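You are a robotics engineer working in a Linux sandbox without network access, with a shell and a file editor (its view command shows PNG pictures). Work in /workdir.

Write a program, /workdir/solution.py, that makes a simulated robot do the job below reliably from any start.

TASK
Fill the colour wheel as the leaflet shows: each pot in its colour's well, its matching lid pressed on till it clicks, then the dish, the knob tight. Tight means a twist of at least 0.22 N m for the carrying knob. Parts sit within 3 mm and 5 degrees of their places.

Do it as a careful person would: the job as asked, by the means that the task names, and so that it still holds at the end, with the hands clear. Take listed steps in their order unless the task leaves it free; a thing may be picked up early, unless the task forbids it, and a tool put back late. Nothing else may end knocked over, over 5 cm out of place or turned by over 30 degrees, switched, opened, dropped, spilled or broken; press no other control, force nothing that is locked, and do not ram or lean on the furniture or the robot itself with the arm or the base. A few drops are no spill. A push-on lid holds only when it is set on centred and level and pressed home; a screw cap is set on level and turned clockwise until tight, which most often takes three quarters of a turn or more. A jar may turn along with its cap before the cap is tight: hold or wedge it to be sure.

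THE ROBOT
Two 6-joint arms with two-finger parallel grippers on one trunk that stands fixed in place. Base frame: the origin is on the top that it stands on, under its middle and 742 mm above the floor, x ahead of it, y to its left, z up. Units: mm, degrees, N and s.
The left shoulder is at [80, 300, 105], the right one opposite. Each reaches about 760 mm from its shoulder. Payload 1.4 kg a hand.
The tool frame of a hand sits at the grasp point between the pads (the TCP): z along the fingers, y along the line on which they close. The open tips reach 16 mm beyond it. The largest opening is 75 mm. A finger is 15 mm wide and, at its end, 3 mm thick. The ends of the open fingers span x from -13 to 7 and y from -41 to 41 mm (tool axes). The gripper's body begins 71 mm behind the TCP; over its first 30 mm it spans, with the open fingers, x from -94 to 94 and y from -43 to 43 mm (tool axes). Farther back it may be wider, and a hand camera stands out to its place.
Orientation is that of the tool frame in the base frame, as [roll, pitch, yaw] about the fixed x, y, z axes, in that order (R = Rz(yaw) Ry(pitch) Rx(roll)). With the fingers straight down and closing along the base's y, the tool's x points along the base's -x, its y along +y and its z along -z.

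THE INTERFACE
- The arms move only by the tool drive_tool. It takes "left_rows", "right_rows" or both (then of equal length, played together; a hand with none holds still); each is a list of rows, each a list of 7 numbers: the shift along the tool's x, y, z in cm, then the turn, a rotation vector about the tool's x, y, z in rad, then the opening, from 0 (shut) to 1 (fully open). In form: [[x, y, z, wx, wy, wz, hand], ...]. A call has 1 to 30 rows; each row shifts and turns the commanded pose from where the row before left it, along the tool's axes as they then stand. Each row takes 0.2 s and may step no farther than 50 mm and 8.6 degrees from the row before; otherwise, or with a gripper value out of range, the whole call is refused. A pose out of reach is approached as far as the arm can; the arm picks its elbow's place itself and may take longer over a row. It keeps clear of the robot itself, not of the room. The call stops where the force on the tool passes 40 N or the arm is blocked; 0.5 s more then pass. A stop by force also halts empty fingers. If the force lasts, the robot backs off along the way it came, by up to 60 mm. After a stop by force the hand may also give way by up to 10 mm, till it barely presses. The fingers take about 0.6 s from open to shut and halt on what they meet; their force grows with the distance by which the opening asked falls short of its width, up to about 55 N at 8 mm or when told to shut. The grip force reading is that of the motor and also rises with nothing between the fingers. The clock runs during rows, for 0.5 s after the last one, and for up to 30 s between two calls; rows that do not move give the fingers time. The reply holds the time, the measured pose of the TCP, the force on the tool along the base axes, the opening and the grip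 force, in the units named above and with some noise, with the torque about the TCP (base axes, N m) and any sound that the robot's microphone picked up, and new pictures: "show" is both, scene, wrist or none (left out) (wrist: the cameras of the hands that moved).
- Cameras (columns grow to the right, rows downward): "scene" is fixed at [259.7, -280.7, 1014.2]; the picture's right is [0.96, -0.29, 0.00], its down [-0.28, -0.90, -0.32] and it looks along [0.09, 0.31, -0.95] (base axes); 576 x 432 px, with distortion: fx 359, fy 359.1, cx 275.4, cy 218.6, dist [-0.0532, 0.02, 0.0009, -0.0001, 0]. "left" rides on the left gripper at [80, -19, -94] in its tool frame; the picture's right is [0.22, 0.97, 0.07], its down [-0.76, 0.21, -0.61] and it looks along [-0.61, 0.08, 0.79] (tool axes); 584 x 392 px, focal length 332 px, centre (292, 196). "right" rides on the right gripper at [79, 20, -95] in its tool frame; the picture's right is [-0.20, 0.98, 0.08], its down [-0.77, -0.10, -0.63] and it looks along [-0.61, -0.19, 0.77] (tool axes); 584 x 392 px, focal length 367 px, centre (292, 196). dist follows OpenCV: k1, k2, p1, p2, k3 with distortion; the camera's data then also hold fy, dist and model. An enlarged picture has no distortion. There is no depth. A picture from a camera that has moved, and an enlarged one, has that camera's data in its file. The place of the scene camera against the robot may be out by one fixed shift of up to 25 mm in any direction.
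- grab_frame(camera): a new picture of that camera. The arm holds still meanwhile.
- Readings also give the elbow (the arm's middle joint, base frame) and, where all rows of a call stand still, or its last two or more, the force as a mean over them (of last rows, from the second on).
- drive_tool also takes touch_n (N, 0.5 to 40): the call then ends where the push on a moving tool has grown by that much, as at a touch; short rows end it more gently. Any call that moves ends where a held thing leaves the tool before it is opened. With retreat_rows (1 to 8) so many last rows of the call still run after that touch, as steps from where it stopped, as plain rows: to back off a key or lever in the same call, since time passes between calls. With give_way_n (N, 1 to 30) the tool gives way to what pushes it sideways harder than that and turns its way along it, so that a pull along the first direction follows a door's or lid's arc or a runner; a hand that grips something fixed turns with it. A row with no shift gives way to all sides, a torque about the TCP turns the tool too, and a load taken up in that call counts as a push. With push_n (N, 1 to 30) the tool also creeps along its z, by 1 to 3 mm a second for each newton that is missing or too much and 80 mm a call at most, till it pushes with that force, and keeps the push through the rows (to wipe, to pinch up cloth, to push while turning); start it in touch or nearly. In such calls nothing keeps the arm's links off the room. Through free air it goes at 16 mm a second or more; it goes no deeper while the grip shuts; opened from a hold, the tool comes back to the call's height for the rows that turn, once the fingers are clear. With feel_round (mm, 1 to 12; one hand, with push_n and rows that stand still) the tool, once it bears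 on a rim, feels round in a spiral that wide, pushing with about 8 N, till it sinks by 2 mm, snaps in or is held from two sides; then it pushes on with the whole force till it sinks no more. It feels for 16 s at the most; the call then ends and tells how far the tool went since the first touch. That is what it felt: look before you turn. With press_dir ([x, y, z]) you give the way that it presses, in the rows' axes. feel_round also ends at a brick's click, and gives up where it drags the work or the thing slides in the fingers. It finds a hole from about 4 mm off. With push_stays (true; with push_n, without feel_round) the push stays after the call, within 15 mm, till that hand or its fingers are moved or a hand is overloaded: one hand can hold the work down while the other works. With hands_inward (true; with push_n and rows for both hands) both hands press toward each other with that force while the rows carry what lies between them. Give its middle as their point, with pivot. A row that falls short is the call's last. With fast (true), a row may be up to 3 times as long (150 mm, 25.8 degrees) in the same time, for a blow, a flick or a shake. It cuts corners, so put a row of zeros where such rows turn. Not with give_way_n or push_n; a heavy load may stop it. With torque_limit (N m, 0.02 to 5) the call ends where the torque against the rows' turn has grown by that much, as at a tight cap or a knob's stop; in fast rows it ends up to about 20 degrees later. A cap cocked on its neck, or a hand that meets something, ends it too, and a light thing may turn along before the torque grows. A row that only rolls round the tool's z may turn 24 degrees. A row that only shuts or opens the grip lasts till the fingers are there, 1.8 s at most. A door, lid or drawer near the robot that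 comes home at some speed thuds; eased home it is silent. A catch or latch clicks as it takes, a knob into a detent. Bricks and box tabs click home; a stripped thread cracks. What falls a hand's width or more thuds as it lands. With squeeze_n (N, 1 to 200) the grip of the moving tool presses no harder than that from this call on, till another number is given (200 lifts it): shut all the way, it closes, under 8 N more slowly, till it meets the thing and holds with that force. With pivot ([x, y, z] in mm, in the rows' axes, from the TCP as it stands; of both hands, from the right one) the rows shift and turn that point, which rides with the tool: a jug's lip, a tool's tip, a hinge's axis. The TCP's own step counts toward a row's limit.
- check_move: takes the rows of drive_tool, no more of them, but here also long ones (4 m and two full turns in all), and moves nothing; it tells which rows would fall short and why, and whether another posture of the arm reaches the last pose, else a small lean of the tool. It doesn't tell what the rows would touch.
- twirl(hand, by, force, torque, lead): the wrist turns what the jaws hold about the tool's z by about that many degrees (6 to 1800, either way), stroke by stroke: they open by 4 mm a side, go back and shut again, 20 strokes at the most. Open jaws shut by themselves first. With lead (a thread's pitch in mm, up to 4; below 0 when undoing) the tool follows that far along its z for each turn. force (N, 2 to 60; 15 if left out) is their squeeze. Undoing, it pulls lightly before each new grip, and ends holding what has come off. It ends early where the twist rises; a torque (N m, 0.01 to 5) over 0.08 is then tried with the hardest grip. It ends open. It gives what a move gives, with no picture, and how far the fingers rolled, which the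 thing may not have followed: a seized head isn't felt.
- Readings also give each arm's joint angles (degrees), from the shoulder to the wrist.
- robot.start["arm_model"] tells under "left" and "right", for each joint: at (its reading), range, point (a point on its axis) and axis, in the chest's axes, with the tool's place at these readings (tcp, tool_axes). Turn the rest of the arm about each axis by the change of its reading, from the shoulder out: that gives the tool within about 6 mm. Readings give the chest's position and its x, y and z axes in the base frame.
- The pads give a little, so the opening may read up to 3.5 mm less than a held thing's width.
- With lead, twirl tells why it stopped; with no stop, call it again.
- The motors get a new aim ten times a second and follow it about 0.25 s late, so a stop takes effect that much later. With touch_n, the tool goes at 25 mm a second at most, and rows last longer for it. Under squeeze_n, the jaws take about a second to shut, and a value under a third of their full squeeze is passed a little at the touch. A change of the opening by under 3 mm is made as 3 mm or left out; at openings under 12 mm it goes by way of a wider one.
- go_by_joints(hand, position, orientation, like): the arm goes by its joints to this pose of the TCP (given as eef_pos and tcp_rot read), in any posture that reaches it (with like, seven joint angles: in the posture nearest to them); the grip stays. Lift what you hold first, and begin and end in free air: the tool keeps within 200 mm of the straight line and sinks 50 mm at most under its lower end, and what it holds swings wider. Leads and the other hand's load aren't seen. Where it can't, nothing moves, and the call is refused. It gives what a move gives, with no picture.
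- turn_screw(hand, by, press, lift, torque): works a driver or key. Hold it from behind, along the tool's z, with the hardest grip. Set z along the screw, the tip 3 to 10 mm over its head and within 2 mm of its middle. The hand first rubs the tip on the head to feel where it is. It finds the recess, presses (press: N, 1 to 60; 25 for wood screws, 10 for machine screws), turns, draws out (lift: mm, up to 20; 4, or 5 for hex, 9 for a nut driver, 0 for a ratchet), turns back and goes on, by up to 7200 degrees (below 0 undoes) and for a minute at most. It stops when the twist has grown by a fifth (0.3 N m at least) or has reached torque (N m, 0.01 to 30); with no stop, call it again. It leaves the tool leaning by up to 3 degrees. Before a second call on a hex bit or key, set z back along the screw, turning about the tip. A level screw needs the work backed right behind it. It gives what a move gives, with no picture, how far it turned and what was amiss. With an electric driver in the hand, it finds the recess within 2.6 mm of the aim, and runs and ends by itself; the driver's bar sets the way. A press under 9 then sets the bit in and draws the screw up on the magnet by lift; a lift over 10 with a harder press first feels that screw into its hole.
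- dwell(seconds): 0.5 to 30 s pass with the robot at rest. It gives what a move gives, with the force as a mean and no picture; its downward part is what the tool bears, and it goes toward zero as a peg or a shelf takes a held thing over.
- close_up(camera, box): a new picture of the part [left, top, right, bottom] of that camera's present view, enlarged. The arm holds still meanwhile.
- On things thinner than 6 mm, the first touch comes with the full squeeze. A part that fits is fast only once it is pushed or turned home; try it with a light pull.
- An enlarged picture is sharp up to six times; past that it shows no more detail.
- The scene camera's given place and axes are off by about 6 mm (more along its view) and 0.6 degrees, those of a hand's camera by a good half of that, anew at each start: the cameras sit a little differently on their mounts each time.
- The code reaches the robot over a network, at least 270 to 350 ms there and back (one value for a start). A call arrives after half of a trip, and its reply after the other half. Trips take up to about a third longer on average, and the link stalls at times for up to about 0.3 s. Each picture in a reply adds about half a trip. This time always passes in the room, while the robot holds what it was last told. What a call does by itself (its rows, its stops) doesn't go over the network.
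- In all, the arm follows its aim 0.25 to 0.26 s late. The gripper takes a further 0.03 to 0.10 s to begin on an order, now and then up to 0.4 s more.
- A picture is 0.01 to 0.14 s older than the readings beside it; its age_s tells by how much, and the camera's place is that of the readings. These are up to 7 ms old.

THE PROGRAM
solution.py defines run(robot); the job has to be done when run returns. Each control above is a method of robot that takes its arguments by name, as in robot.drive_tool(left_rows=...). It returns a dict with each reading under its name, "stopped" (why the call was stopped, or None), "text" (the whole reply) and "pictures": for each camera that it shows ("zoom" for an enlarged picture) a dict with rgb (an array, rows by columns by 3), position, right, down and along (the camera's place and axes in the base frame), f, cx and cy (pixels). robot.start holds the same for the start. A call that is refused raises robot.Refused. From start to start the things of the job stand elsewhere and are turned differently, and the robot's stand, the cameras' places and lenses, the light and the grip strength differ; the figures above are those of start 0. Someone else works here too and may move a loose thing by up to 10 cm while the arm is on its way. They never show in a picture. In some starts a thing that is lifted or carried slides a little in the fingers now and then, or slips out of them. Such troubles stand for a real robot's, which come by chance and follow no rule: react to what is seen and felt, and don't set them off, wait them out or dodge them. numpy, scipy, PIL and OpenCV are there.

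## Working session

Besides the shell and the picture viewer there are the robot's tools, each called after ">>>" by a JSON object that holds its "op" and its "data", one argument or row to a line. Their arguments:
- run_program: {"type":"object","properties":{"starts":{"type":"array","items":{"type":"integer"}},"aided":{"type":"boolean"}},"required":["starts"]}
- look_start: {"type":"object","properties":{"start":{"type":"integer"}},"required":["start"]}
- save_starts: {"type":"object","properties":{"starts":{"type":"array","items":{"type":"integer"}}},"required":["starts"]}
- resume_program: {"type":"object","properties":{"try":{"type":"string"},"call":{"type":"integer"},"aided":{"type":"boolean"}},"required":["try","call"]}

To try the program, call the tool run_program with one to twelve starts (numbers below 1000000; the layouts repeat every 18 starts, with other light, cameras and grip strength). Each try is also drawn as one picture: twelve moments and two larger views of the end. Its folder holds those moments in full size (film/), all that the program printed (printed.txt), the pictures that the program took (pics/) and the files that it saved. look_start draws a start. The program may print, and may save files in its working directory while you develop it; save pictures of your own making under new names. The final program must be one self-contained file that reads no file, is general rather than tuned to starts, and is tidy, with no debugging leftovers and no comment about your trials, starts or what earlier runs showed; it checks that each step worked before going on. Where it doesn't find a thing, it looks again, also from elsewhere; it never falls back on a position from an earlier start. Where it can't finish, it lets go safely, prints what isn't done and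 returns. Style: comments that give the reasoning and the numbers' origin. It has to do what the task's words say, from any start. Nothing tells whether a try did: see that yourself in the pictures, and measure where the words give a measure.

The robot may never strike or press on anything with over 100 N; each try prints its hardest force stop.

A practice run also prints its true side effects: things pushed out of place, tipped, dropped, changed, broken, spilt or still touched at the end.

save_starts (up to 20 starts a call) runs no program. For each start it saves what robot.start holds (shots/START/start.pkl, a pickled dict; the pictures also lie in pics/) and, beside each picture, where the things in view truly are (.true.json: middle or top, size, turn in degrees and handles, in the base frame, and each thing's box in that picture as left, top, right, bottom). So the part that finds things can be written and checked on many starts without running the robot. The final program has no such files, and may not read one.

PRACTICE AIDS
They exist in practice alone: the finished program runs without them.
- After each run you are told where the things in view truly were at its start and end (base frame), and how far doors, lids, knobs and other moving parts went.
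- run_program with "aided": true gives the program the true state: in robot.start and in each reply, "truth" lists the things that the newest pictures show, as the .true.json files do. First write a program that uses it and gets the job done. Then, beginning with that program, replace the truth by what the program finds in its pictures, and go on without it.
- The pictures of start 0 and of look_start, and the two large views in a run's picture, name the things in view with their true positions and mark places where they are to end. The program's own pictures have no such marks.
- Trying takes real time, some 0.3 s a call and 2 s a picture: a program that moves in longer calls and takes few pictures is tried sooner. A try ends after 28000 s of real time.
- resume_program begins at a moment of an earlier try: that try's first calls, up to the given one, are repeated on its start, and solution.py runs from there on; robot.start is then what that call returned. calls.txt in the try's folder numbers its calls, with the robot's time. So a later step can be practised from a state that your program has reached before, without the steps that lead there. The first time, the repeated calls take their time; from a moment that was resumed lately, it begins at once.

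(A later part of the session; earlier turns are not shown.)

View /workdir/runs/051_start220/film.png

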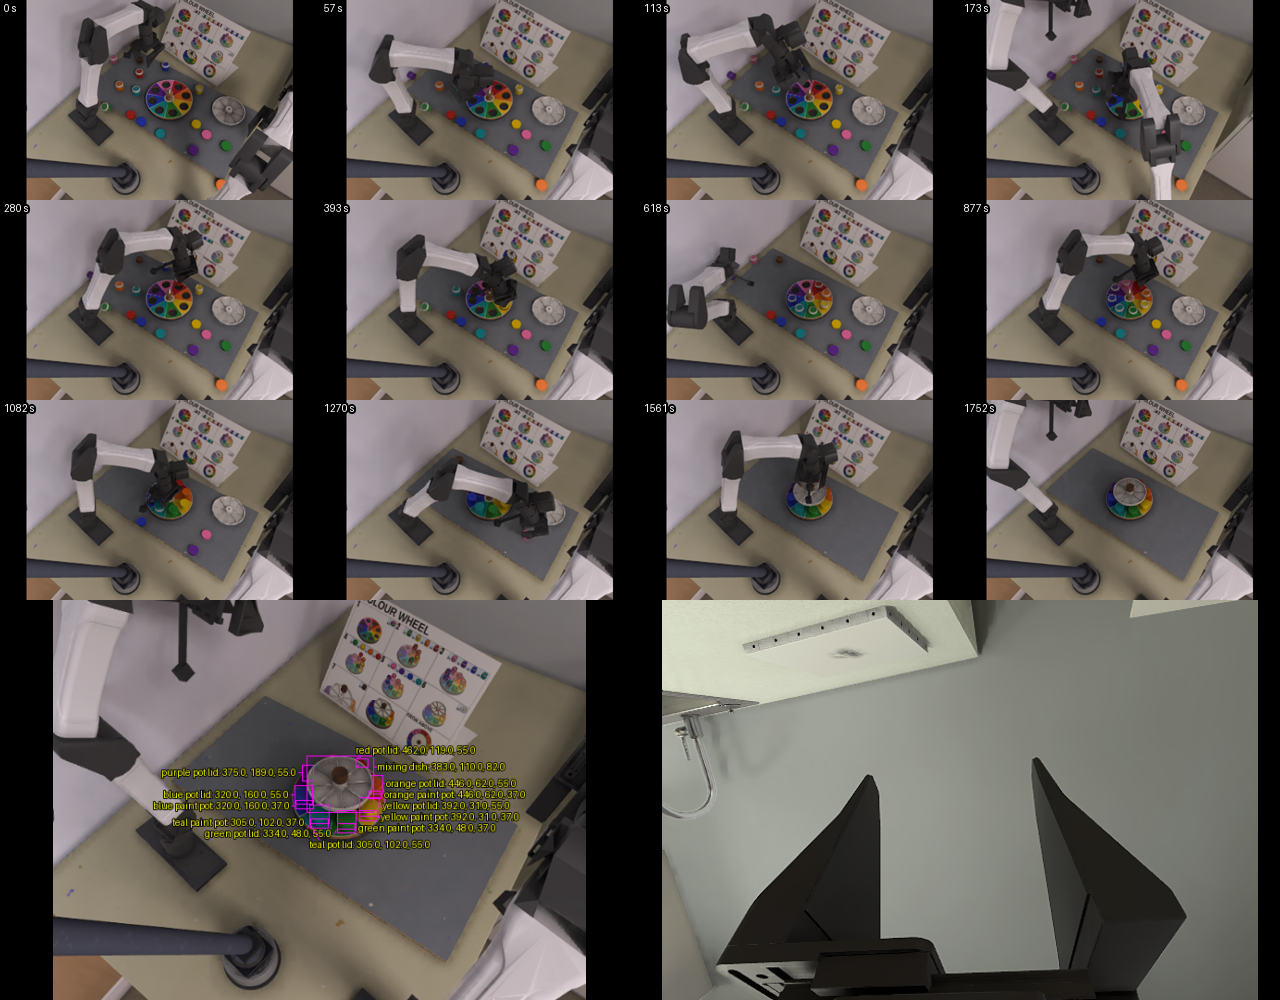

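```bash
cd /workdir && cp solution.py final_v1.py && ls runs/051_start220 && sed -n 1,520p solution.py
```

```text
calls.txt
film
film.png
pics
printed.txt
solution.py
"""Fills the colour wheel: eight pots, their lids, the dish and the carrying knob.

The arms' readings are too far out for fits of a millimetre. So the program first calibrates
both arms on the wheel, and then steers each part by pictures that show it together with what
it goes onto. Each step is checked: by the grip's width, the lid's click, the knob's twist and
a look afterwards. A part that has slipped or been moved is sought and taken again.
"""

import copy

import cv2
import numpy as np
from scipy.ndimage import gaussian_filter1d, maximum_filter1d, minimum_filter1d
from scipy.optimize import least_squares, linear_sum_assignment
from scipy.spatial.transform import Rotation

# ---------------------------------------------------------------------------
# Geometry. Lengths are in mm, angles in degrees, poses are 4 x 4 matrices.
# ---------------------------------------------------------------------------

X, Y, Z = np.eye(3)


class Trouble(Exception):
    """A step did not work; the caller may look again and have another go."""


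def norm(v):
    return np.linalg.norm(v, axis=-1)


def unit(v):
    return v / np.maximum(norm(v), 1e-9)[..., None]


def turn(axis, degrees=1.0):
    """Pose(s) turned about an axis, whose length multiplies the angle(s)."""
    vectors = np.radians(np.asarray(degrees, float))[..., None] * axis
    T = np.zeros(vectors.shape[:-1] + (4, 4))
    T[..., :3, :3] = Rotation.from_rotvec(vectors.reshape(-1, 3)).as_matrix().reshape(vectors.shape + (3,))
    T[..., 3, 3] = 1
    return T


def shift(v):
    v = np.asarray(v, float)
    T = np.tile(np.eye(4), v.shape[:-1] + (1, 1))
    T[..., :3, 3] = v
    return T


def inv(T):
    return np.linalg.inv(T)


def apply(T, points):
    """Points carried by one pose, or a list of points by each of many poses."""
    origin = T[:3, 3] if T.ndim == 2 else T[..., None, :3, 3]
    return np.asarray(points, float) @ np.swapaxes(T[..., :3, :3], -1, -2) + origin


def turn_vector(T):
    return Rotation.from_matrix(T[:3, :3]).as_rotvec(degrees=True)


def nudge(T, step):
    """T shifted by step[:3] and turned about its own origin by step[3:], in the outer axes."""
    moved = turn(step[3:]) @ T
    moved[:3, 3] = T[:3, 3] + step[:3]
    return moved


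def gap(A, B):
    """The step that nudges A onto B."""
    return np.r_[B[:3, 3] - A[:3, 3], turn_vector(B @ inv(A))]


def angle(a, b):
    return np.degrees(np.arccos(np.clip((unit(a) * unit(b)).sum(-1), -1, 1)))


def heading(v):
    return np.degrees(np.arctan2(v[..., 1], v[..., 0]))


def spoke(degrees):
    """Level unit vector(s) at these headings."""
    t = np.radians(degrees)
    return np.stack([np.cos(t), np.sin(t), 0 * t], -1)


def plan_grid(xs, ys, height):
    return np.stack(np.meshgrid(xs, ys, [height], indexing="ij"), -1)[:, :, 0].astype(float)


def resampled(path, sizes, shares):
    """The points at these shares of a path whose steps have these sizes."""
    gone = np.r_[0, np.cumsum(sizes + 1e-6)]
    return np.stack([np.interp(shares * gone[-1], gone, column) for column in path.T], -1)


def level(pose):
    """The same place and heading, flat at height 0."""
    return shift(pose[:3, 3] * [1, 1, 0]) @ turn(Z, heading(pose[:3, 0]))


def swung(pose, centre, degrees):
    """Pose(s) turned about an upright axis."""
    return shift(centre) @ turn(Z, degrees) @ shift(-centre) @ pose


def standing(origin, axis=Z):
    """The pose of a round thing with this axis."""
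    return shift(origin) @ turn(unit(np.cross(Z, axis) + 1e-7 * X), angle(Z, axis))


# ---------------------------------------------------------------------------
# Kinematics. The link lengths are those of robot.start["arm_model"]. A posture is
# (swing, shoulder, elbow, wrist pitch, wrist side, roll).
# ---------------------------------------------------------------------------

SHOULDER = np.array([20.0, 0, 105])
UPPER_ARM = 264.0
FOREARM = np.array([245.0, 0, 60])
WRIST = 74.0
HAND = np.array([44.0, 0, 166.3])
DOWN = turn(Y, 180)
# The joints' ranges less 3 degrees; the elbow stays off its stretched position at 14 degrees.
JOINT_LOW = np.array([-140, -80, 26, -85, -80, -115])
JOINT_HIGH = np.array([140, 112, 170, 85, 80, 115])


def links(q):
    """Poses of shoulder, elbow, wrist, hand root and TCP against the arm's foot."""
    swing, lift, bend, pitch, side, roll = np.moveaxis(np.asarray(q, float), -1, 0)
    shoulder = turn(Z, swing) @ shift(SHOULDER) @ turn(Y, lift)
    elbow = shoulder @ shift(UPPER_ARM * Z) @ turn(Y, bend - 90)
    wrist = elbow @ shift(FOREARM) @ turn(Y, pitch - 90)
    root = wrist @ shift(-WRIST * Z) @ turn(X, side) @ turn(Z, roll) @ DOWN
    return shoulder, elbow, wrist, root, root @ shift(HAND)


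def forward(q):
    return links(q)[-1]


def backward(T):
    """Posture(s) for TCP pose(s); a pose too far away comes out with the elbow stretched."""
    root = T[..., :3, 3] - T[..., :3, :3] @ HAND
    swing = heading(root)
    M = turn(Z, -swing) @ T @ DOWN
    lean = np.arctan2(M[..., 0, 2], M[..., 2, 2])
    side = -np.arcsin(np.clip(M[..., 1, 2], -1, 1))
    roll = np.arctan2(M[..., 1, 0], M[..., 1, 1])
    out = norm(root[..., :2]) - SHOULDER[0] + WRIST * np.sin(lean)
    up = root[..., 2] - SHOULDER[2] + WRIST * np.cos(lean)
    fore = norm(FOREARM)
    fold = np.arccos(np.clip((out**2 + up**2 - UPPER_ARM**2 - fore**2) / (2 * UPPER_ARM * fore), -1, 1))
    lift = np.arctan2(out, up) - np.arctan2(fore * np.sin(fold), UPPER_ARM + fore * np.cos(fold))
    bend = fold + np.arctan2(FOREARM[2], FOREARM[0])
    rest = np.degrees([lift, bend, lean + np.pi - lift - bend, side, roll])
    return np.stack([swing, *rest], -1)


def leeway(q):
    """Degrees to the nearest joint limit; below 0 the posture is out of reach."""
    return np.minimum(q - JOINT_LOW, JOINT_HIGH - q).min(-1)


# ---------------------------------------------------------------------------
# Seeing. A thing is measured by sliding the outline of its model onto the edges in a
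# hand camera's picture. The scene camera isn't used: the arms often fill its view.
# ---------------------------------------------------------------------------

# A point of an outline. Its tint weighs red, green and blue into a value that rises
# toward "inward"; with a width, the value dips along a line that wide instead, and
# with EITHER_WAY for a width, it may rise or fall.
EITHER_WAY = -1.0
EDGE = np.dtype([("at", float, 3), ("along", float, 3), ("inward", float, 3), ("tint", float, 3), ("width", float)])
AROUND = spoke(np.arange(0, 360, 7.5))
WHITE = np.ones(3) / 3


def edges(at, along, inward, tint, width=0.0):
    made = np.zeros(len(at), EDGE)
    for field, value in zip(EDGE.names, (at, along, inward, tint, width)):
        made[field] = value
    return made


def ring(radius, height, inward, tint, shown=True, width=0.0):
    whole = edges(radius * AROUND + height * Z, np.cross(Z, AROUND), inward, tint, width)
    return whole[np.broadcast_to(shown, len(whole))]


def carried(pose, outline):
    """An outline, given in this pose's axes, in the outer ones."""
    along, inward = (outline[way] @ pose[:3, :3].T for way in ("along", "inward"))
    return edges(apply(pose, outline["at"]), along, inward, outline["tint"], outline["width"])


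def flanks(eye, radius, low, high, tint):
    """The two straight sides of a cylinder's silhouette."""
    heights = np.arange(low + 2, high - 1, 2.5)[:, None] * Z
    half = np.degrees(np.arccos(min(1, radius / max(norm(eye[:2]), 1))))
    sides = [edges(radius * out + heights, Z, -out, tint) for out in spoke(heading(eye) + np.array([-half, half]))]
    return np.concatenate(sides)[:None if half > 45 else 0]


def cylinder_end(eye, radius, height, facing, tint, width=0.0):
    """The arc of a cylinder's silhouette at its end that faces up (1) or down (-1)."""
    near = AROUND @ eye > radius
    if (eye[2] - height) * facing > 0:
        return ring(radius, height, -AROUND, tint, ~near, width)
    return ring(radius, height, -facing * Z, tint, near, width)


def chroma(rgb):
    """Colour less its grey part. Its direction outlasts shade and glare."""
    return rgb - rgb.mean(-1, keepdims=True)


def hue_tint(degrees):
    return unit(np.cos(np.radians(np.asarray(degrees)[..., None] - [0, 120, 240])))


def sample(image, pixels):
    if not pixels.size:
        return np.zeros(pixels.shape[:2] + image.shape[2:])
    grid = pixels.astype(np.float32)
    return cv2.remap(image, grid[..., 0], grid[..., 1], cv2.INTER_LINEAR, borderMode=cv2.BORDER_REPLICATE)


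class View:
    """A picture, its camera's pose, and a mask of where nothing known blocks the sight."""

    def __init__(self, picture, pose, balance):
        self.rgb = (picture["rgb"] * balance).astype(np.float32)
        self.focal = picture["f"]
        self.centre = np.array([picture["cx"], picture["cy"]]) - 0.5  # counted from a pixel's middle
        self.pose = pose
        self.clear = np.zeros(self.rgb.shape[:2], np.float32)
        self.clear[3:-3, 3:-3] = 1

    @property
    def eye(self):
        return self.pose[:3, 3]

    def pixels(self, points):
        ahead = apply(inv(self.pose), points)
        return ahead[..., :2] / np.maximum(ahead[..., 2:], 5) * self.focal + self.centre

    def sees(self, points):
        return sample(self.clear, self.pixels(points).reshape(1, -1, 2))[0] > 0.5

    def colours(self, points):
        """The colours at those of these points that are in sight."""
        return sample(self.rgb, self.pixels(points)[None])[0][self.sees(points)]

    def rings(self, pose, radii, tint):
        """The strength of a tint's light (the picture's gamma undone) on rings about a pose, along the spokes in sight."""
        pixels = self.pixels(apply(pose, radii[:, None, None] * AROUND))
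        return np.maximum(sample(self.rgb, pixels) ** 2.2 @ tint, 1)[:, sample(self.clear, pixels).min(0) > 0.5]

    def behind(self, bodies, border=3):
        """This view with convex bodies, given by their corners, masked out."""
        view = copy.copy(self)
        view.clear = self.clear.copy()
        for corners in bodies:
            if apply(inv(self.pose), corners)[:, 2].max() > 5:
                hull = cv2.convexHull(self.pixels(corners).round().astype(np.int32))
                cv2.fillConvexPoly(view.clear, hull, 0)
                cv2.polylines(view.clear, [hull], True, 0, 2 * border)
        return view

    def hues(self):
        """Each pixel's chroma direction, faded out where it is nearly grey or blocked."""
        rgb = cv2.GaussianBlur(self.rgb, (0, 0), 0.8)
        colour = chroma(rgb)
        # Table, mat and walls stay under 0.25 in this measure of saturation.
        weight = np.clip((norm(colour) / (rgb.max(-1) + 15) - 0.17) / 0.12, 0, 1) * self.clear
        return unit(colour) * weight[..., None]

    def slid(self, outline, pose, extent):
        """The pose, slid level by up to extent, in which most of the outline parts two different colours."""
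        outline = carried(pose, outline[outline["width"] == 0])
        steps = plan_grid(*[np.arange(-extent, extent + 1, 2.5)] * 2, 0).reshape(-1, 1, 3)
        inner, outer = (self.pixels(outline["at"] + steps + depth * outline["inward"]) for depth in (2, -2))
        rises = ((sample(self.rgb, inner) - sample(self.rgb, outer)) * outline["tint"]).sum(-1)
        return shift(steps[(np.tanh(rises / 15) * sample(self.clear, inner)).sum(1).argmax(), 0]) @ pose

    def find(self, outline, pose, reach):
        """Looks for each visible point's edge within reach (mm) across it.

        Gives the points, the pixels of their edges, the normals there, and which were found.
        """
        outline = outline[self.sees(apply(pose, outline["at"]))]
        if not len(outline):
            return np.zeros((0, 3)), np.zeros((0, 2)), np.zeros((0, 2)), np.zeros(0, bool)
        at, width = outline["at"], outline["width"]
        here = self.pixels(apply(pose, at))
        along, inward = (10 * (self.pixels(apply(pose, at + 0.1 * outline[way])) - here) for way in ("along", "inward"))
        normal = unit(along[:, ::-1] * [1, -1])
        stretch = (normal * inward).sum(1)
        normal[stretch < 0] *= -1
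        span = np.clip(reach * self.focal / norm(apply(pose, at) - self.eye), 2, 30)
        # Steps of half a pixel; wide lines get longer ones, so that one filter suits all.
        step = np.maximum(0.5, width * abs(stretch) / 4)
        count = int(2 * span.max()) + 8
        offsets = step[:, None] * np.arange(-count, count + 1)
        rgb = sample(self.rgb, here[:, None] + normal[:, None] * offsets[..., None])
        # Edges are picked by how they look, then placed by the light itself (the picture's gamma undone),
        # since blur shifts their look toward the dark side.
        values = (np.array([rgb, rgb**2.2]) * outline["tint"][:, None]).sum(-1)
        rises = np.where(width[:, None] > 0, 4 * gaussian_filter1d(values, 2, order=2), gaussian_filter1d(values, 1.6, order=1))
        look, light = np.where(width[:, None] == EITHER_WAY, abs(rises), rises)
        peaks = (look == maximum_filter1d(look, 3)) & (abs(offsets) <= span[:, None])
        liking = peaks * look / (1 + (offsets / span[:, None]) ** 2)
        rows, best = np.arange(len(at)), liking[:, 4:-4].argmax(1) + 4
        best += np.argmax([light[rows, best + k] for k in range(-2, 3)], 0) - 2
        before, peak, after = (light[rows, best + k] for k in (-1, 0, 1))
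        between = np.clip(0.5 * (before - after) / np.minimum(before - 2 * peak + after, -1e-6), -1, 1)
        # Grain alone gives responses of up to about 1.
        return at, here + normal * (offsets[rows, best] + between * step)[:, None], normal, liking.max(1) > 1.3


def fit(outline, views, pose, spread, reach):
    """Slides an outline (a function of the camera's place) onto the pictures' edges.

    spread is how far the pose may be out, as (x, y, z, three turns); reach how far off its
    edges are sought at first. Gives the pose, the edge points met and those in sight.
    """
    start = pose
    stiffness = np.diag(np.asarray(spread, float) ** -2.0)
    for span in np.geomspace(reach, 0.8, 3 + int(np.log2(reach))):
        sightings = [(view, *view.find(outline(apply(inv(pose), view.eye)), pose, span)) for view in views]
        for _ in range(4):
            system, pull, met, seen = stiffness.copy(), stiffness @ gap(pose, start), 0, 0
            for view, at, pixels, normal, found in sightings:
                points = apply(pose, at)
                now = view.pixels(points)
                miss = ((pixels - now) * normal).sum(1)
                depth = np.maximum(apply(inv(view.pose), points)[:, 2], 5)
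                slope = np.c_[normal * view.focal, -((now - view.centre) * normal).sum(1)]
                slope = slope / depth[:, None] @ view.pose[:3, :3].T
                jacobian = np.c_[slope, np.radians(np.cross(points - pose[:3, 3], slope))]
                usual = np.maximum(0.6, 0.3 * span * view.focal / depth)
                weight = found / (1 + (miss / usual) ** 2) / usual
                system += jacobian.T * weight @ jacobian
                pull += jacobian.T @ (weight * miss)
                met += (found & (abs(miss) < 1.5 * usual)).sum()
                seen += len(at)
            pose = nudge(pose, np.linalg.solve(system, pull))
    return pose, met, seen


# ---------------------------------------------------------------------------
# The things. Their sizes were measured in close-up pictures; a kit is larger or smaller
# as a whole by a few percent. Each pose lies in the middle of the thing's underside.
# ---------------------------------------------------------------------------

# In the leaflet's order, which runs clockwise round the wheel.
COLOURS = ("red", "orange", "yellow", "green", "teal", "blue", "purple", "pink")
TINTS = hue_tint([352, 22, 47, 115, 172, 228, 275, 328])
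BROWN = hue_tint(16)


class Thing:
    SOLIDS = []  # (radius, foot, top) of the cylinders that it is made of; the first is gripped
    GRIP = 0.0  # how far above its underside the fingertips end
    ENTRY = 0.0  # how far above its place it first meets what it goes onto
    REST = 0.0  # how far above its place it rests until it is pressed or turned home
    PERIOD = 0  # the turn after which it looks the same; 0 if it is round
    DOUBT = (4.0, 2.0)  # how far the camera may err about it in the hand, along and across the line of sight
    BIAS = 0.0  # how much farther off it looks there than it is

    def __init__(self, name, tint=WHITE, base=None, seat=(0, 0, 0)):
        self.name, self.tint = name, tint
        self.base, self.seat = base, np.array(seat, float)  # what it goes onto, and where on that
        self.scale = 1.0
        self.pose = None  # None while it is lost or held
        self.last_seen = np.zeros(3)
        self.home = False
        self.fallen = False  # then it may rest on anything, at any slant

    def outline(self, eye):
        outline = np.concatenate(self.sketch(eye / self.scale))
        outline["at"] *= self.scale
        return outline

    @property
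    def solids(self):
        return np.array(self.SOLIDS) * self.scale

    @property
    def width(self):
        return 2 * self.solids[0, 0]

    @property
    def radius(self):
        return self.solids[:, 0].max()

    @property
    def height(self):
        return self.solids[:, 2].max()

    @property
    def place(self):
        """The pose that it is to end in."""
        return self.base.pose @ shift(self.seat * self.scale)

    def lose(self):
        if self.pose is not None:
            self.last_seen = self.pose[:3, 3]
        self.pose, self.home = None, False

    def is_on(self, pose):
        """Whether in this pose it is on its place, if not yet pressed or turned home."""
        offset = (pose - self.place)[:3, 3]
        return norm(offset[:2]) < 5 and offset[2] < self.REST + 3 and angle(pose[:3, 2], Z) < 7

    def squared(self, view, pose):
        """This pose, turned about its axis to match the view."""
        return pose

    def way_up(self, view, pose):
        """This pose or its upturned twin, as a close view tells."""
        return pose

    def middle(self, pose=None):
        return apply(self.pose if pose is None else pose, self.height / 2 * Z)

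    def bodies(self, pose=None):
        rims = [np.r_[radius * AROUND + low * Z, radius * AROUND + high * Z] for radius, low, high in self.solids]
        return [apply(self.pose if pose is None else pose, rim) for rim in rims]

    def skin(self, eye):
        """Points on its coloured side that face the camera."""
        radius, low, high = self.solids[0]
        facing = spoke(heading(eye) + np.arange(-50, 51, 10))
        return np.concatenate([radius * facing + height * Z for height in np.linspace(low, high, 7)[2:5]])

    def likeness(self, view):
        """How much each pixel looks like it. Neighbouring colours lie 24 degrees of hue apart."""
        hues = view.hues()
        return norm(hues) * np.clip((20 - angle(hues, self.tint)) / 10, 0, 1)


class Pot(Thing):
    SOLIDS = [(19.9, 0, 31), (17.7, 31, 37)]
    GRIP, ENTRY = 18.5, 11.0

    def sketch(self, eye):
        parts = [cylinder_end(eye, 20, 1.4, -1, self.tint), flanks(eye, 20, 1.5, 28, self.tint),
                 ring(19.8, 29, -Z, self.tint, AROUND @ eye > 25), cylinder_end(eye, 17.3, 37, 1, WHITE, EITHER_WAY)]
        if eye[2] > 45:
            # The paint lies 6 below the mouth, whose near rim hides a part of it.
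            paint = 16.3 * AROUND + 30.7 * Z
            at_mouth = paint + (eye - paint) * 6.3 / (eye[2] - 30.7)
            parts += [ring(16.3, 30.7, -AROUND, self.tint, norm(at_mouth[:, :2]) < 15.5),
                      ring(16, 36.9, -AROUND, self.tint - WHITE / 2, AROUND @ eye > 16)]
        if eye[2] < -20:
            parts[:1] = cylinder_end(eye, 19, 0.3, -1, self.tint), ring(19.6, 0.3, -AROUND, WHITE, AROUND @ eye > 20, EITHER_WAY)
        return parts


class Cap(Thing):
    """A thing whose outline is the same either way up."""

    def shade(self, view, pose):
        """For the spokes in sight, how little light comes from where this pose has the hollow underside."""
        raise NotImplementedError

    def twin(self, pose):
        return pose @ shift(self.solids[0, 1:].sum() * Z) @ DOWN

    def way_up(self, view, pose):
        """A hollow gives back under 0.45 of the light, a top over 0.6, as does a hollow from a low angle."""
        flipped = self.twin(pose)
        for under, over in ((pose, flipped), (flipped, pose)):
            slant = angle(-under[:3, 2], view.eye - under[:3, 3])
            if slant < 72:
                shades = self.shade(view, under)
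                if len(shades) < 20:
                    return pose
                return under if np.median(shades) < 0.5 else over if slant < 62 else pose
        return flipped if self.boss(view, flipped) > self.boss(view, pose) + 0.05 else pose

    def boss(self, view, pose):
        """How much its own colour carries on below the gripped part, seen from the side (0 to 1)."""
        radius, low, _ = self.solids[0]
        eye = apply(inv(pose), view.eye)
        rim = np.sign(eye[2] - low) * radius * spoke(heading(eye) + np.arange(-24, 25, 6))
        inside, near, far = sample(view.rgb, view.pixels(apply(pose, [rim + share * low * Z for share in (1.5, 0.8, -0.4)])))
        return np.mean(norm(near - far) / (norm(near - far) + norm(near - inside) + 1))


class Lid(Cap):
    SOLIDS = [(21.3, 0, 12.6)]
    GRIP, ENTRY, REST = 2.5, 6.8, 2.0
    DOUBT, BIAS = (3.0, 1.5), 1.1

    def sketch(self, eye):
        parts = [cylinder_end(eye, 21.5, -0.1, -1, self.tint), flanks(eye, 21.3, 0, 11.8, self.tint),
                 cylinder_end(eye, 20.8, 12.3, 1, self.tint)]
        if norm(eye) < 160 and angle(eye, Z) < 58:
            # From above, its silhouette hardly tells its tilt; in the hand, the bright line of its bevel does.
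            parts.append(ring(20.7, 12, unit(Z - AROUND), -WHITE, AROUND @ eye > 25, 1.8))
        return parts

    def skin(self, eye):
        return np.concatenate([radius * AROUND[::3] + self.height * Z for radius in (6, 13)])

    def shade(self, view, pose):
        rings = view.rings(pose, self.scale * np.arange(6, 20.5, 0.75), self.tint)
        rings = gaussian_filter1d(rings, 1, mode="wrap")
        return rings[:-4].min(0) / rings[-3:].max(0)


class Dish(Thing):
```

>>> {"op": "run_program", "data": {
  "starts": [222,223,224,225,226,227]
}}

```text
start 222: the program ran to its end; ended at 1595 s after 581 calls; force stops 0; side effects: none; picture: runs/052_start222/film.png
truly, at the start (base frame, mm): red paint pot middle [315.0, 363.0, 23.0], turned -23.0 degrees; orange paint pot middle [234.0, 160.0, 23.0], turned 65.0 degrees; yellow paint pot middle [466.0, -81.0, 23.0], turned 89.0 degrees; green paint pot middle [337.0, 231.0, 23.0], turned 42.0 degrees; teal paint pot middle [314.0, 160.0, 23.0], turned -59.0 degrees; blue paint pot middle [470.0, 324.0, 23.0], turned -85.0 degrees; purple paint pot middle [130.0, 87.0, 11.0], turned -173.0 degrees; pink paint pot middle [239.0, 301.0, 23.0], turned 69.0 degrees; mixing dish middle [436.0, -284.0, 16.0], turned -147.0 degrees; red pot lid middle [178.0, -23.0, 11.0], turned -89.0 degrees; orange pot lid middle [170.0, -374.0, 8.0], turned 147.0 degrees; yellow pot lid middle [271.0, -337.0, 11.0], turned -101.0 degrees; green pot lid middle [350.0, -153.0, 11.0], turned 56.0 degrees; teal pot lid middle [269.0, -197.0, 11.0], turned 177.0 degrees; purple pot lid middle [185.0, -254.0, 11.0], turned -150.0 degrees; pink pot lid middle [166.0, -103.0, 11.0], turned 58.0 degrees
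truly, at the end (base frame, mm): red paint pot middle [421.0, 9.0, 39.0], turned -73.0 degrees; orange paint pot middle [396.0, -48.0, 39.0], turned 36.0 degrees; yellow paint pot middle [338.0, -71.0, 39.0], turned 78.0 degrees; green paint pot middle [280.0, -47.0, 39.0], turned 1.0 degrees; teal paint pot middle [257.0, 12.0, 39.0], turned -120.0 degrees; blue paint pot middle [280.0, 68.0, 39.0], turned -135.0 degrees; purple paint pot middle [340.0, 92.0, 39.0], turned -143.0 degrees; pink paint pot middle [397.0, 68.0, 39.0], turned -4.0 degrees; mixing dish middle [338.0, 10.0, 85.0], turned -91.0 degrees; red pot lid middle [421.0, 9.0, 58.0], turned -58.0 degrees; orange pot lid middle [396.0, -48.0, 58.0], turned -46.0 degrees; yellow pot lid middle [338.0, -71.0, 58.0], turned -52.0 degrees; green pot lid middle [280.0, -47.0, 58.0], turned 137.0 degrees; teal pot lid middle [257.0, 12.0, 58.0], turned -123.0 degrees; blue pot lid middle [280.0, 68.0, 58.0], turned -34.0 degrees; purple pot lid middle [340.0, 92.0, 58.0], turned -79.0 degrees
The colour wheel is filled and its knob is tight.

start 223: the program ran to its end; ended at 1556 s after 587 calls; force stops 0; side effects: none; picture: runs/052_start223/film.png
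truly, at the start (base frame, mm): red paint pot middle [235.0, 420.0, 20.0], turned 94.0 degrees; orange paint pot middle [203.0, 201.0, 14.0], turned -102.0 degrees; yellow paint pot middle [520.0, -96.0, 20.0], turned -17.0 degrees; green paint pot middle [404.0, 262.0, 20.0], turned 148.0 degrees; teal paint pot middle [293.0, 495.0, 8.0], turned -109.0 degrees; blue paint pot middle [532.0, 402.0, 20.0], turned -135.0 degrees; purple paint pot middle [582.0, 75.0, 20.0], turned 63.0 degrees; pink paint pot middle [555.0, 288.0, 20.0], turned 119.0 degrees; mixing dish middle [555.0, -195.0, 14.0], turned 78.0 degrees; red pot lid middle [268.0, 28.0, 8.0], turned -28.0 degrees; orange pot lid middle [351.0, -300.0, -3.0], turned 139.0 degrees; yellow pot lid middle [337.0, -219.0, 8.0], turned -62.0 degrees; green pot lid middle [401.0, -163.0, 8.0], turned 115.0 degrees; teal pot lid middle [244.0, 119.0, 8.0], turned 32.0 degrees; blue pot lid middle [302.0, -147.0, 8.0], turned -77.0 degrees; purple pot lid middle [307.0, -72.0, 8.0], turned 0.0 degrees
truly, at the end (base frame, mm): green paint pot middle [384.0, 51.0, 36.0], turned 149.0 degrees; teal paint pot middle [351.0, 101.0, 36.0], turned 117.0 degrees; blue paint pot middle [362.0, 160.0, 36.0], turned -165.0 degrees; purple paint pot middle [413.0, 194.0, 36.0], turned 96.0 degrees; pink paint pot middle [472.0, 183.0, 36.0], turned 69.0 degrees; mixing dish middle [428.0, 117.0, 80.0], turned 91.0 degrees; red pot lid middle [506.0, 132.0, 53.0], turned -10.0 degrees; orange pot lid middle [493.0, 74.0, 53.0], turned 97.0 degrees; yellow pot lid middle [444.0, 40.0, 53.0], turned -34.0 degrees; green pot lid middle [384.0, 51.0, 53.0], turned 114.0 degrees; teal pot lid middle [351.0, 101.0,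 53.0], turned 62.0 degrees; blue pot lid middle [362.0, 160.0, 53.0], turned -38.0 degrees; purple pot lid middle [413.0, 194.0, 53.0], turned 61.0 degrees; pink pot lid middle [472.0, 183.0, 53.0], turned 175.0 degrees; carrying knob middle [428.0, 117.0, 105.0], turned -102.0 degrees
The colour wheel is filled and its knob is tight.

start 224: the program ran to its end; ended at 1679 s after 650 calls; force stops 0; side effects: none; picture: runs/052_start224/film.png
truly, at the start (base frame, mm): red paint pot middle [425.0, 295.0, 29.0], turned -21.0 degrees; orange paint pot middle [424.0, 191.0, 29.0], turned -132.0 degrees; yellow paint pot middle [374.0, 275.0, 29.0], turned 125.0 degrees; teal paint pot middle [553.0, 192.0, 29.0], turned -17.0 degrees; blue paint pot middle [339.0, 108.0, 29.0], turned 45.0 degrees; purple paint pot middle [673.0, 192.0, 29.0], turned 38.0 degrees; pink paint pot middle [347.0, 171.0, 29.0], turned -27.0 degrees; mixing dish middle [490.0, -367.0, 22.0], turned -29.0 degrees; red pot lid middle [444.0, -252.0, 17.0], turned -140.0 degrees; orange pot lid middle [313.0, -407.0, 17.0], turned -24.0 degrees; yellow pot lid middle [313.0, -244.0, 17.0], turned -36.0 degrees; green pot lid middle [616.0, -213.0, 17.0], turned 24.0 degrees; teal pot lid middle [327.0, -152.0, 17.0], turned -123.0 degrees; blue pot lid middle [387.0, -247.0, 17.0], turned 161.0 degrees; purple pot lid middle [395.0, -165.0, 17.0], turned -101.0 degrees; pink pot lid middle [386.0, -333.0, 17.0], turned 47.0 degrees
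truly, at the end (base frame, mm): red paint pot middle [582.0, -49.0, 45.0], turned -135.0 degrees; orange paint pot middle [552.0, -106.0, 45.0], turned -173.0 degrees; yellow paint pot middle [493.0, -124.0, 45.0], turned 96.0 degrees; green paint pot middle [437.0, -94.0, 45.0], turned -23.0 degrees; teal paint pot middle [418.0, -34.0, 45.0], turned -17.0 degrees; blue paint pot middle [447.0, 21.0, 45.0], turned 56.0 degrees; purple paint pot middle [508.0, 39.0, 45.0], turned 38.0 degrees; pink paint pot middle [563.0, 10.0, 45.0], turned -36.0 degrees; mixing dish middle [500.0, -42.0, 91.0], turned 0.0 degrees; red pot lid middle [582.0, -49.0, 63.0], turned -49.0 degrees; orange pot lid middle [552.0, -106.0, 63.0], turned 15.0 degrees; yellow pot lid middle [493.0, -124.0, 63.0], turned -25.0 degrees; green pot lid middle [437.0, -94.0, 63.0], turned 54.0 degrees; teal pot lid middle [418.0, -34.0, 63.0], turned -114.0 degrees; blue pot lid middle [447.0, 21.0, 63.0], turned -158.0 degrees; purple pot lid middle [508.0, 39.0, 63.0], turned -92.0 degrees
Trying again, as the red pot slipped out.
The colour wheel is filled and its knob is tight.

start 225: the program ran to its end; ended at 1686 s after 643 calls; force stops 0; side effects: none; picture: runs/052_start225/film.png
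truly, at the start (base frame, mm): red paint pot middle [289.0, 225.0, 25.0], turned -162.0 degrees; orange paint pot middle [256.0, 306.0, 19.0], turned 93.0 degrees; yellow paint pot middle [472.0, 206.0, 25.0], turned -123.0 degrees; green paint pot middle [593.0, 247.0, 25.0], turned -98.0 degrees; teal paint pot middle [259.0, 173.0, 20.0], turned 124.0 degrees; blue paint pot middle [437.0, -246.0, 25.0], turned 50.0 degrees; purple paint pot middle [456.0, 416.0, 19.0], turned 152.0 degrees; pink paint pot middle [416.0, 238.0, 25.0], turned -19.0 degrees; mixing dish middle [545.0, -311.0, 18.0], turned -40.0 degrees; red pot lid middle [349.0, -292.0, 13.0], turned 20.0 degrees; orange pot lid middle [292.0, -300.0, 13.0], turned 6.0 degrees; yellow pot lid middle [582.0, -106.0, 13.0], turned 56.0 degrees; green pot lid middle [271.0, -12.0, 13.0], turned -82.0 degrees; teal pot lid middle [277.0, -207.0, 13.0], turned -171.0 degrees; blue pot lid middle [278.0, 75.0, 13.0], turned -97.0 degrees; pink pot lid middle [367.0, -190.0, 13.0], turned -125.0 degrees
truly, at the end (base frame, mm): orange paint pot middle [511.0, -26.0, 40.0], turned -9.0 degrees; yellow paint pot middle [454.0, -49.0, 40.0], turned -156.0 degrees; green paint pot middle [400.0, -24.0, 40.0], turned -138.0 degrees; teal paint pot middle [379.0, 32.0, 40.0], turned 26.0 degrees; blue paint pot middle [402.0, 87.0, 40.0], turned 88.0 degrees; mixing dish middle [456.0, 30.0, 84.0], turned -6.0 degrees; red pot lid middle [534.0, 28.0, 58.0], turned 70.0 degrees; orange pot lid middle [511.0, -26.0, 58.0], turned 46.0 degrees; yellow pot lid middle [454.0, -49.0, 58.0], turned 54.0 degrees; green pot lid middle [400.0, -24.0, 58.0], turned -41.0 degrees; teal pot lid middle [379.0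, 32.0, 58.0], turned -141.0 degrees; blue pot lid middle [402.0, 87.0, 58.0], turned -66.0 degrees; purple pot lid middle [458.0, 109.0, 58.0], turned 47.0 degrees; pink pot lid middle [513.0, 84.0, 58.0], turned 14.0 degrees; carrying knob middle [456.0, 30.0, 109.0], turned 33.0 degrees
Trying again, as the teal pot is not where it was.
Trying again, as the pink lid is not where it was.
Trying again, as the fingers met something on the way down to the pink lid.
The colour wheel is filled and its knob is tight.

start 226: the program ran to its end; ended at 1598 s after 619 calls; force stops 0; side effects: none; picture: runs/052_start226/film.png
truly, at the start (base frame, mm): red paint pot middle [331.0, 268.0, 22.0], turned -77.0 degrees; orange paint pot middle [310.0, 305.0, 22.0], turned -178.0 degrees; yellow paint pot middle [592.0, 368.0, 22.0], turned 160.0 degrees; green paint pot middle [636.0, -65.0, 22.0], turned -78.0 degrees; teal paint pot middle [604.0, 297.0, 22.0], turned 24.0 degrees; blue paint pot middle [581.0, 436.0, 22.0], turned 62.0 degrees; purple paint pot middle [368.0, 451.0, 22.0], turned 110.0 degrees; pink paint pot middle [539.0, 365.0, 22.0], turned -172.0 degrees; mixing dish middle [589.0, -218.0, 16.0], turned -138.0 degrees; red pot lid middle [475.0, -73.0, 11.0], turned -83.0 degrees; orange pot lid middle [342.0, -80.0, 11.0], turned -40.0 degrees; yellow pot lid middle [334.0, -149.0, 11.0], turned -30.0 degrees; green pot lid middle [314.0, -295.0, 7.0], turned 4.0 degrees; teal pot lid middle [388.0, -318.0, 11.0], turned -162.0 degrees; pink pot lid middle [447.0, -299.0, 11.0], turned 62.0 degrees; carrying knob middle [459.0, 387.0, 18.0], turned -76.0 degrees
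truly, at the end (base frame, mm): orange paint pot middle [551.0, 18.0, 38.0], turned -167.0 degrees; yellow paint pot middle [496.0, -8.0, 38.0], turned 129.0 degrees; green paint pot middle [440.0, 12.0, 38.0], turned -56.0 degrees; teal paint pot middle [414.0, 68.0, 38.0], turned -16.0 degrees; blue paint pot middle [434.0, 124.0, 38.0], turned 32.0 degrees; purple paint pot middle [487.0, 150.0, 38.0], turned 0.0 degrees; pink paint pot middle [546.0, 129.0, 38.0], turned 178.0 degrees; mixing dish middle [492.0, 72.0, 82.0], turned -122.0 degrees; red pot lid middle [572.0, 75.0, 55.0], turned -123.0 degrees; orange pot lid middle [551.0, 18.0, 55.0], turned -38.0 degrees; yellow pot lid middle [496.0, -8.0, 55.0], turned -30.0 degrees; green pot lid middle [440.0, 12.0, 55.0], turned 84.0 degrees; teal pot lid middle [414.0, 68.0, 55.0], turned -102.0 degrees; blue pot lid middle [434.0, 124.0, 55.0], turned 179.0 degrees; purple pot lid middle [487.0, 150.0, 55.0], turned 145.0 degrees; pink pot lid middle [546.0, 129.0, 55.0], turned 102.0 degrees
The colour wheel is filled and its knob is tight.

start 227: the program ran to its end; ended at 1683 s after 640 calls; force stops 0; side effects: none; picture: runs/052_start227/film.png
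truly, at the start (base frame, mm): red paint pot middle [679.0, 169.0, 22.0], turned 169.0 degrees; orange paint pot middle [496.0, 52.0, 22.0], turned -101.0 degrees; yellow paint pot middle [558.0, 149.0, 22.0], turned -159.0 degrees; green paint pot middle [323.0, 149.0, 11.0], turned 158.0 degrees; teal paint pot middle [581.0, 194.0, 22.0], turned 94.0 degrees; blue paint pot middle [403.0, 147.0, 22.0], turned 87.0 degrees; purple paint pot middle [426.0, -275.0, 22.0], turned -130.0 degrees; pink paint pot middle [415.0, 231.0, 22.0], turned -79.0 degrees; mixing dish middle [495.0, -441.0, 16.0], turned -26.0 degrees; red pot lid middle [289.0, -228.0, 11.0], turned 99.0 degrees; orange pot lid middle [213.0, -425.0, 6.0], turned -31.0 degrees; yellow pot lid middle [360.0, -417.0, 11.0], turned 31.0 degrees; green pot lid middle [314.0, -344.0, 11.0], turned -27.0 degrees; teal pot lid middle [233.0, -308.0, 7.0], turned -93.0 degrees; blue pot lid middle [364.0, -223.0, 11.0], turned -157.0 degrees; purple pot lid middle [291.0, -34.0, 6.0], turned -71.0 degrees
truly, at the end (base frame, mm): red paint pot middle [545.0, -116.0, 37.0], turned 149.0 degrees; orange paint pot middle [511.0, -164.0, 37.0], turned -122.0 degrees; yellow paint pot middle [452.0, -175.0, 37.0], turned 149.0 degrees; green paint pot middle [403.0, -139.0, 37.0], turned 129.0 degrees; teal paint pot middle [393.0, -82.0, 37.0], turned 57.0 degrees; blue paint pot middle [427.0, -33.0, 37.0], turned 78.0 degrees; purple paint pot middle [485.0, -23.0, 37.0], turned -100.0 degrees; pink paint pot middle [535.0, -57.0, 37.0], turned -122.0 degrees; mixing dish middle [469.0, -99.0, 81.0], turned 32.0 degrees; red pot lid middle [545.0, -116.0, 55.0], turned 120.0 degrees; orange pot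 lid middle [511.0, -164.0, 55.0], turned 133.0 degrees; yellow pot lid middle [452.0, -175.0, 55.0], turned 71.0 degrees; green pot lid middle [403.0, -139.0, 55.0], turned 2.0 degrees; teal pot lid middle [393.0, -82.0, 55.0], turned 70.0 degrees; blue pot lid middle [427.0, -33.0, 55.0], turned -116.0 degrees; purple pot lid middle [485.0, -23.0, 55.0], turned -169.0 degrees
The colour wheel is filled and its knob is tight.
```

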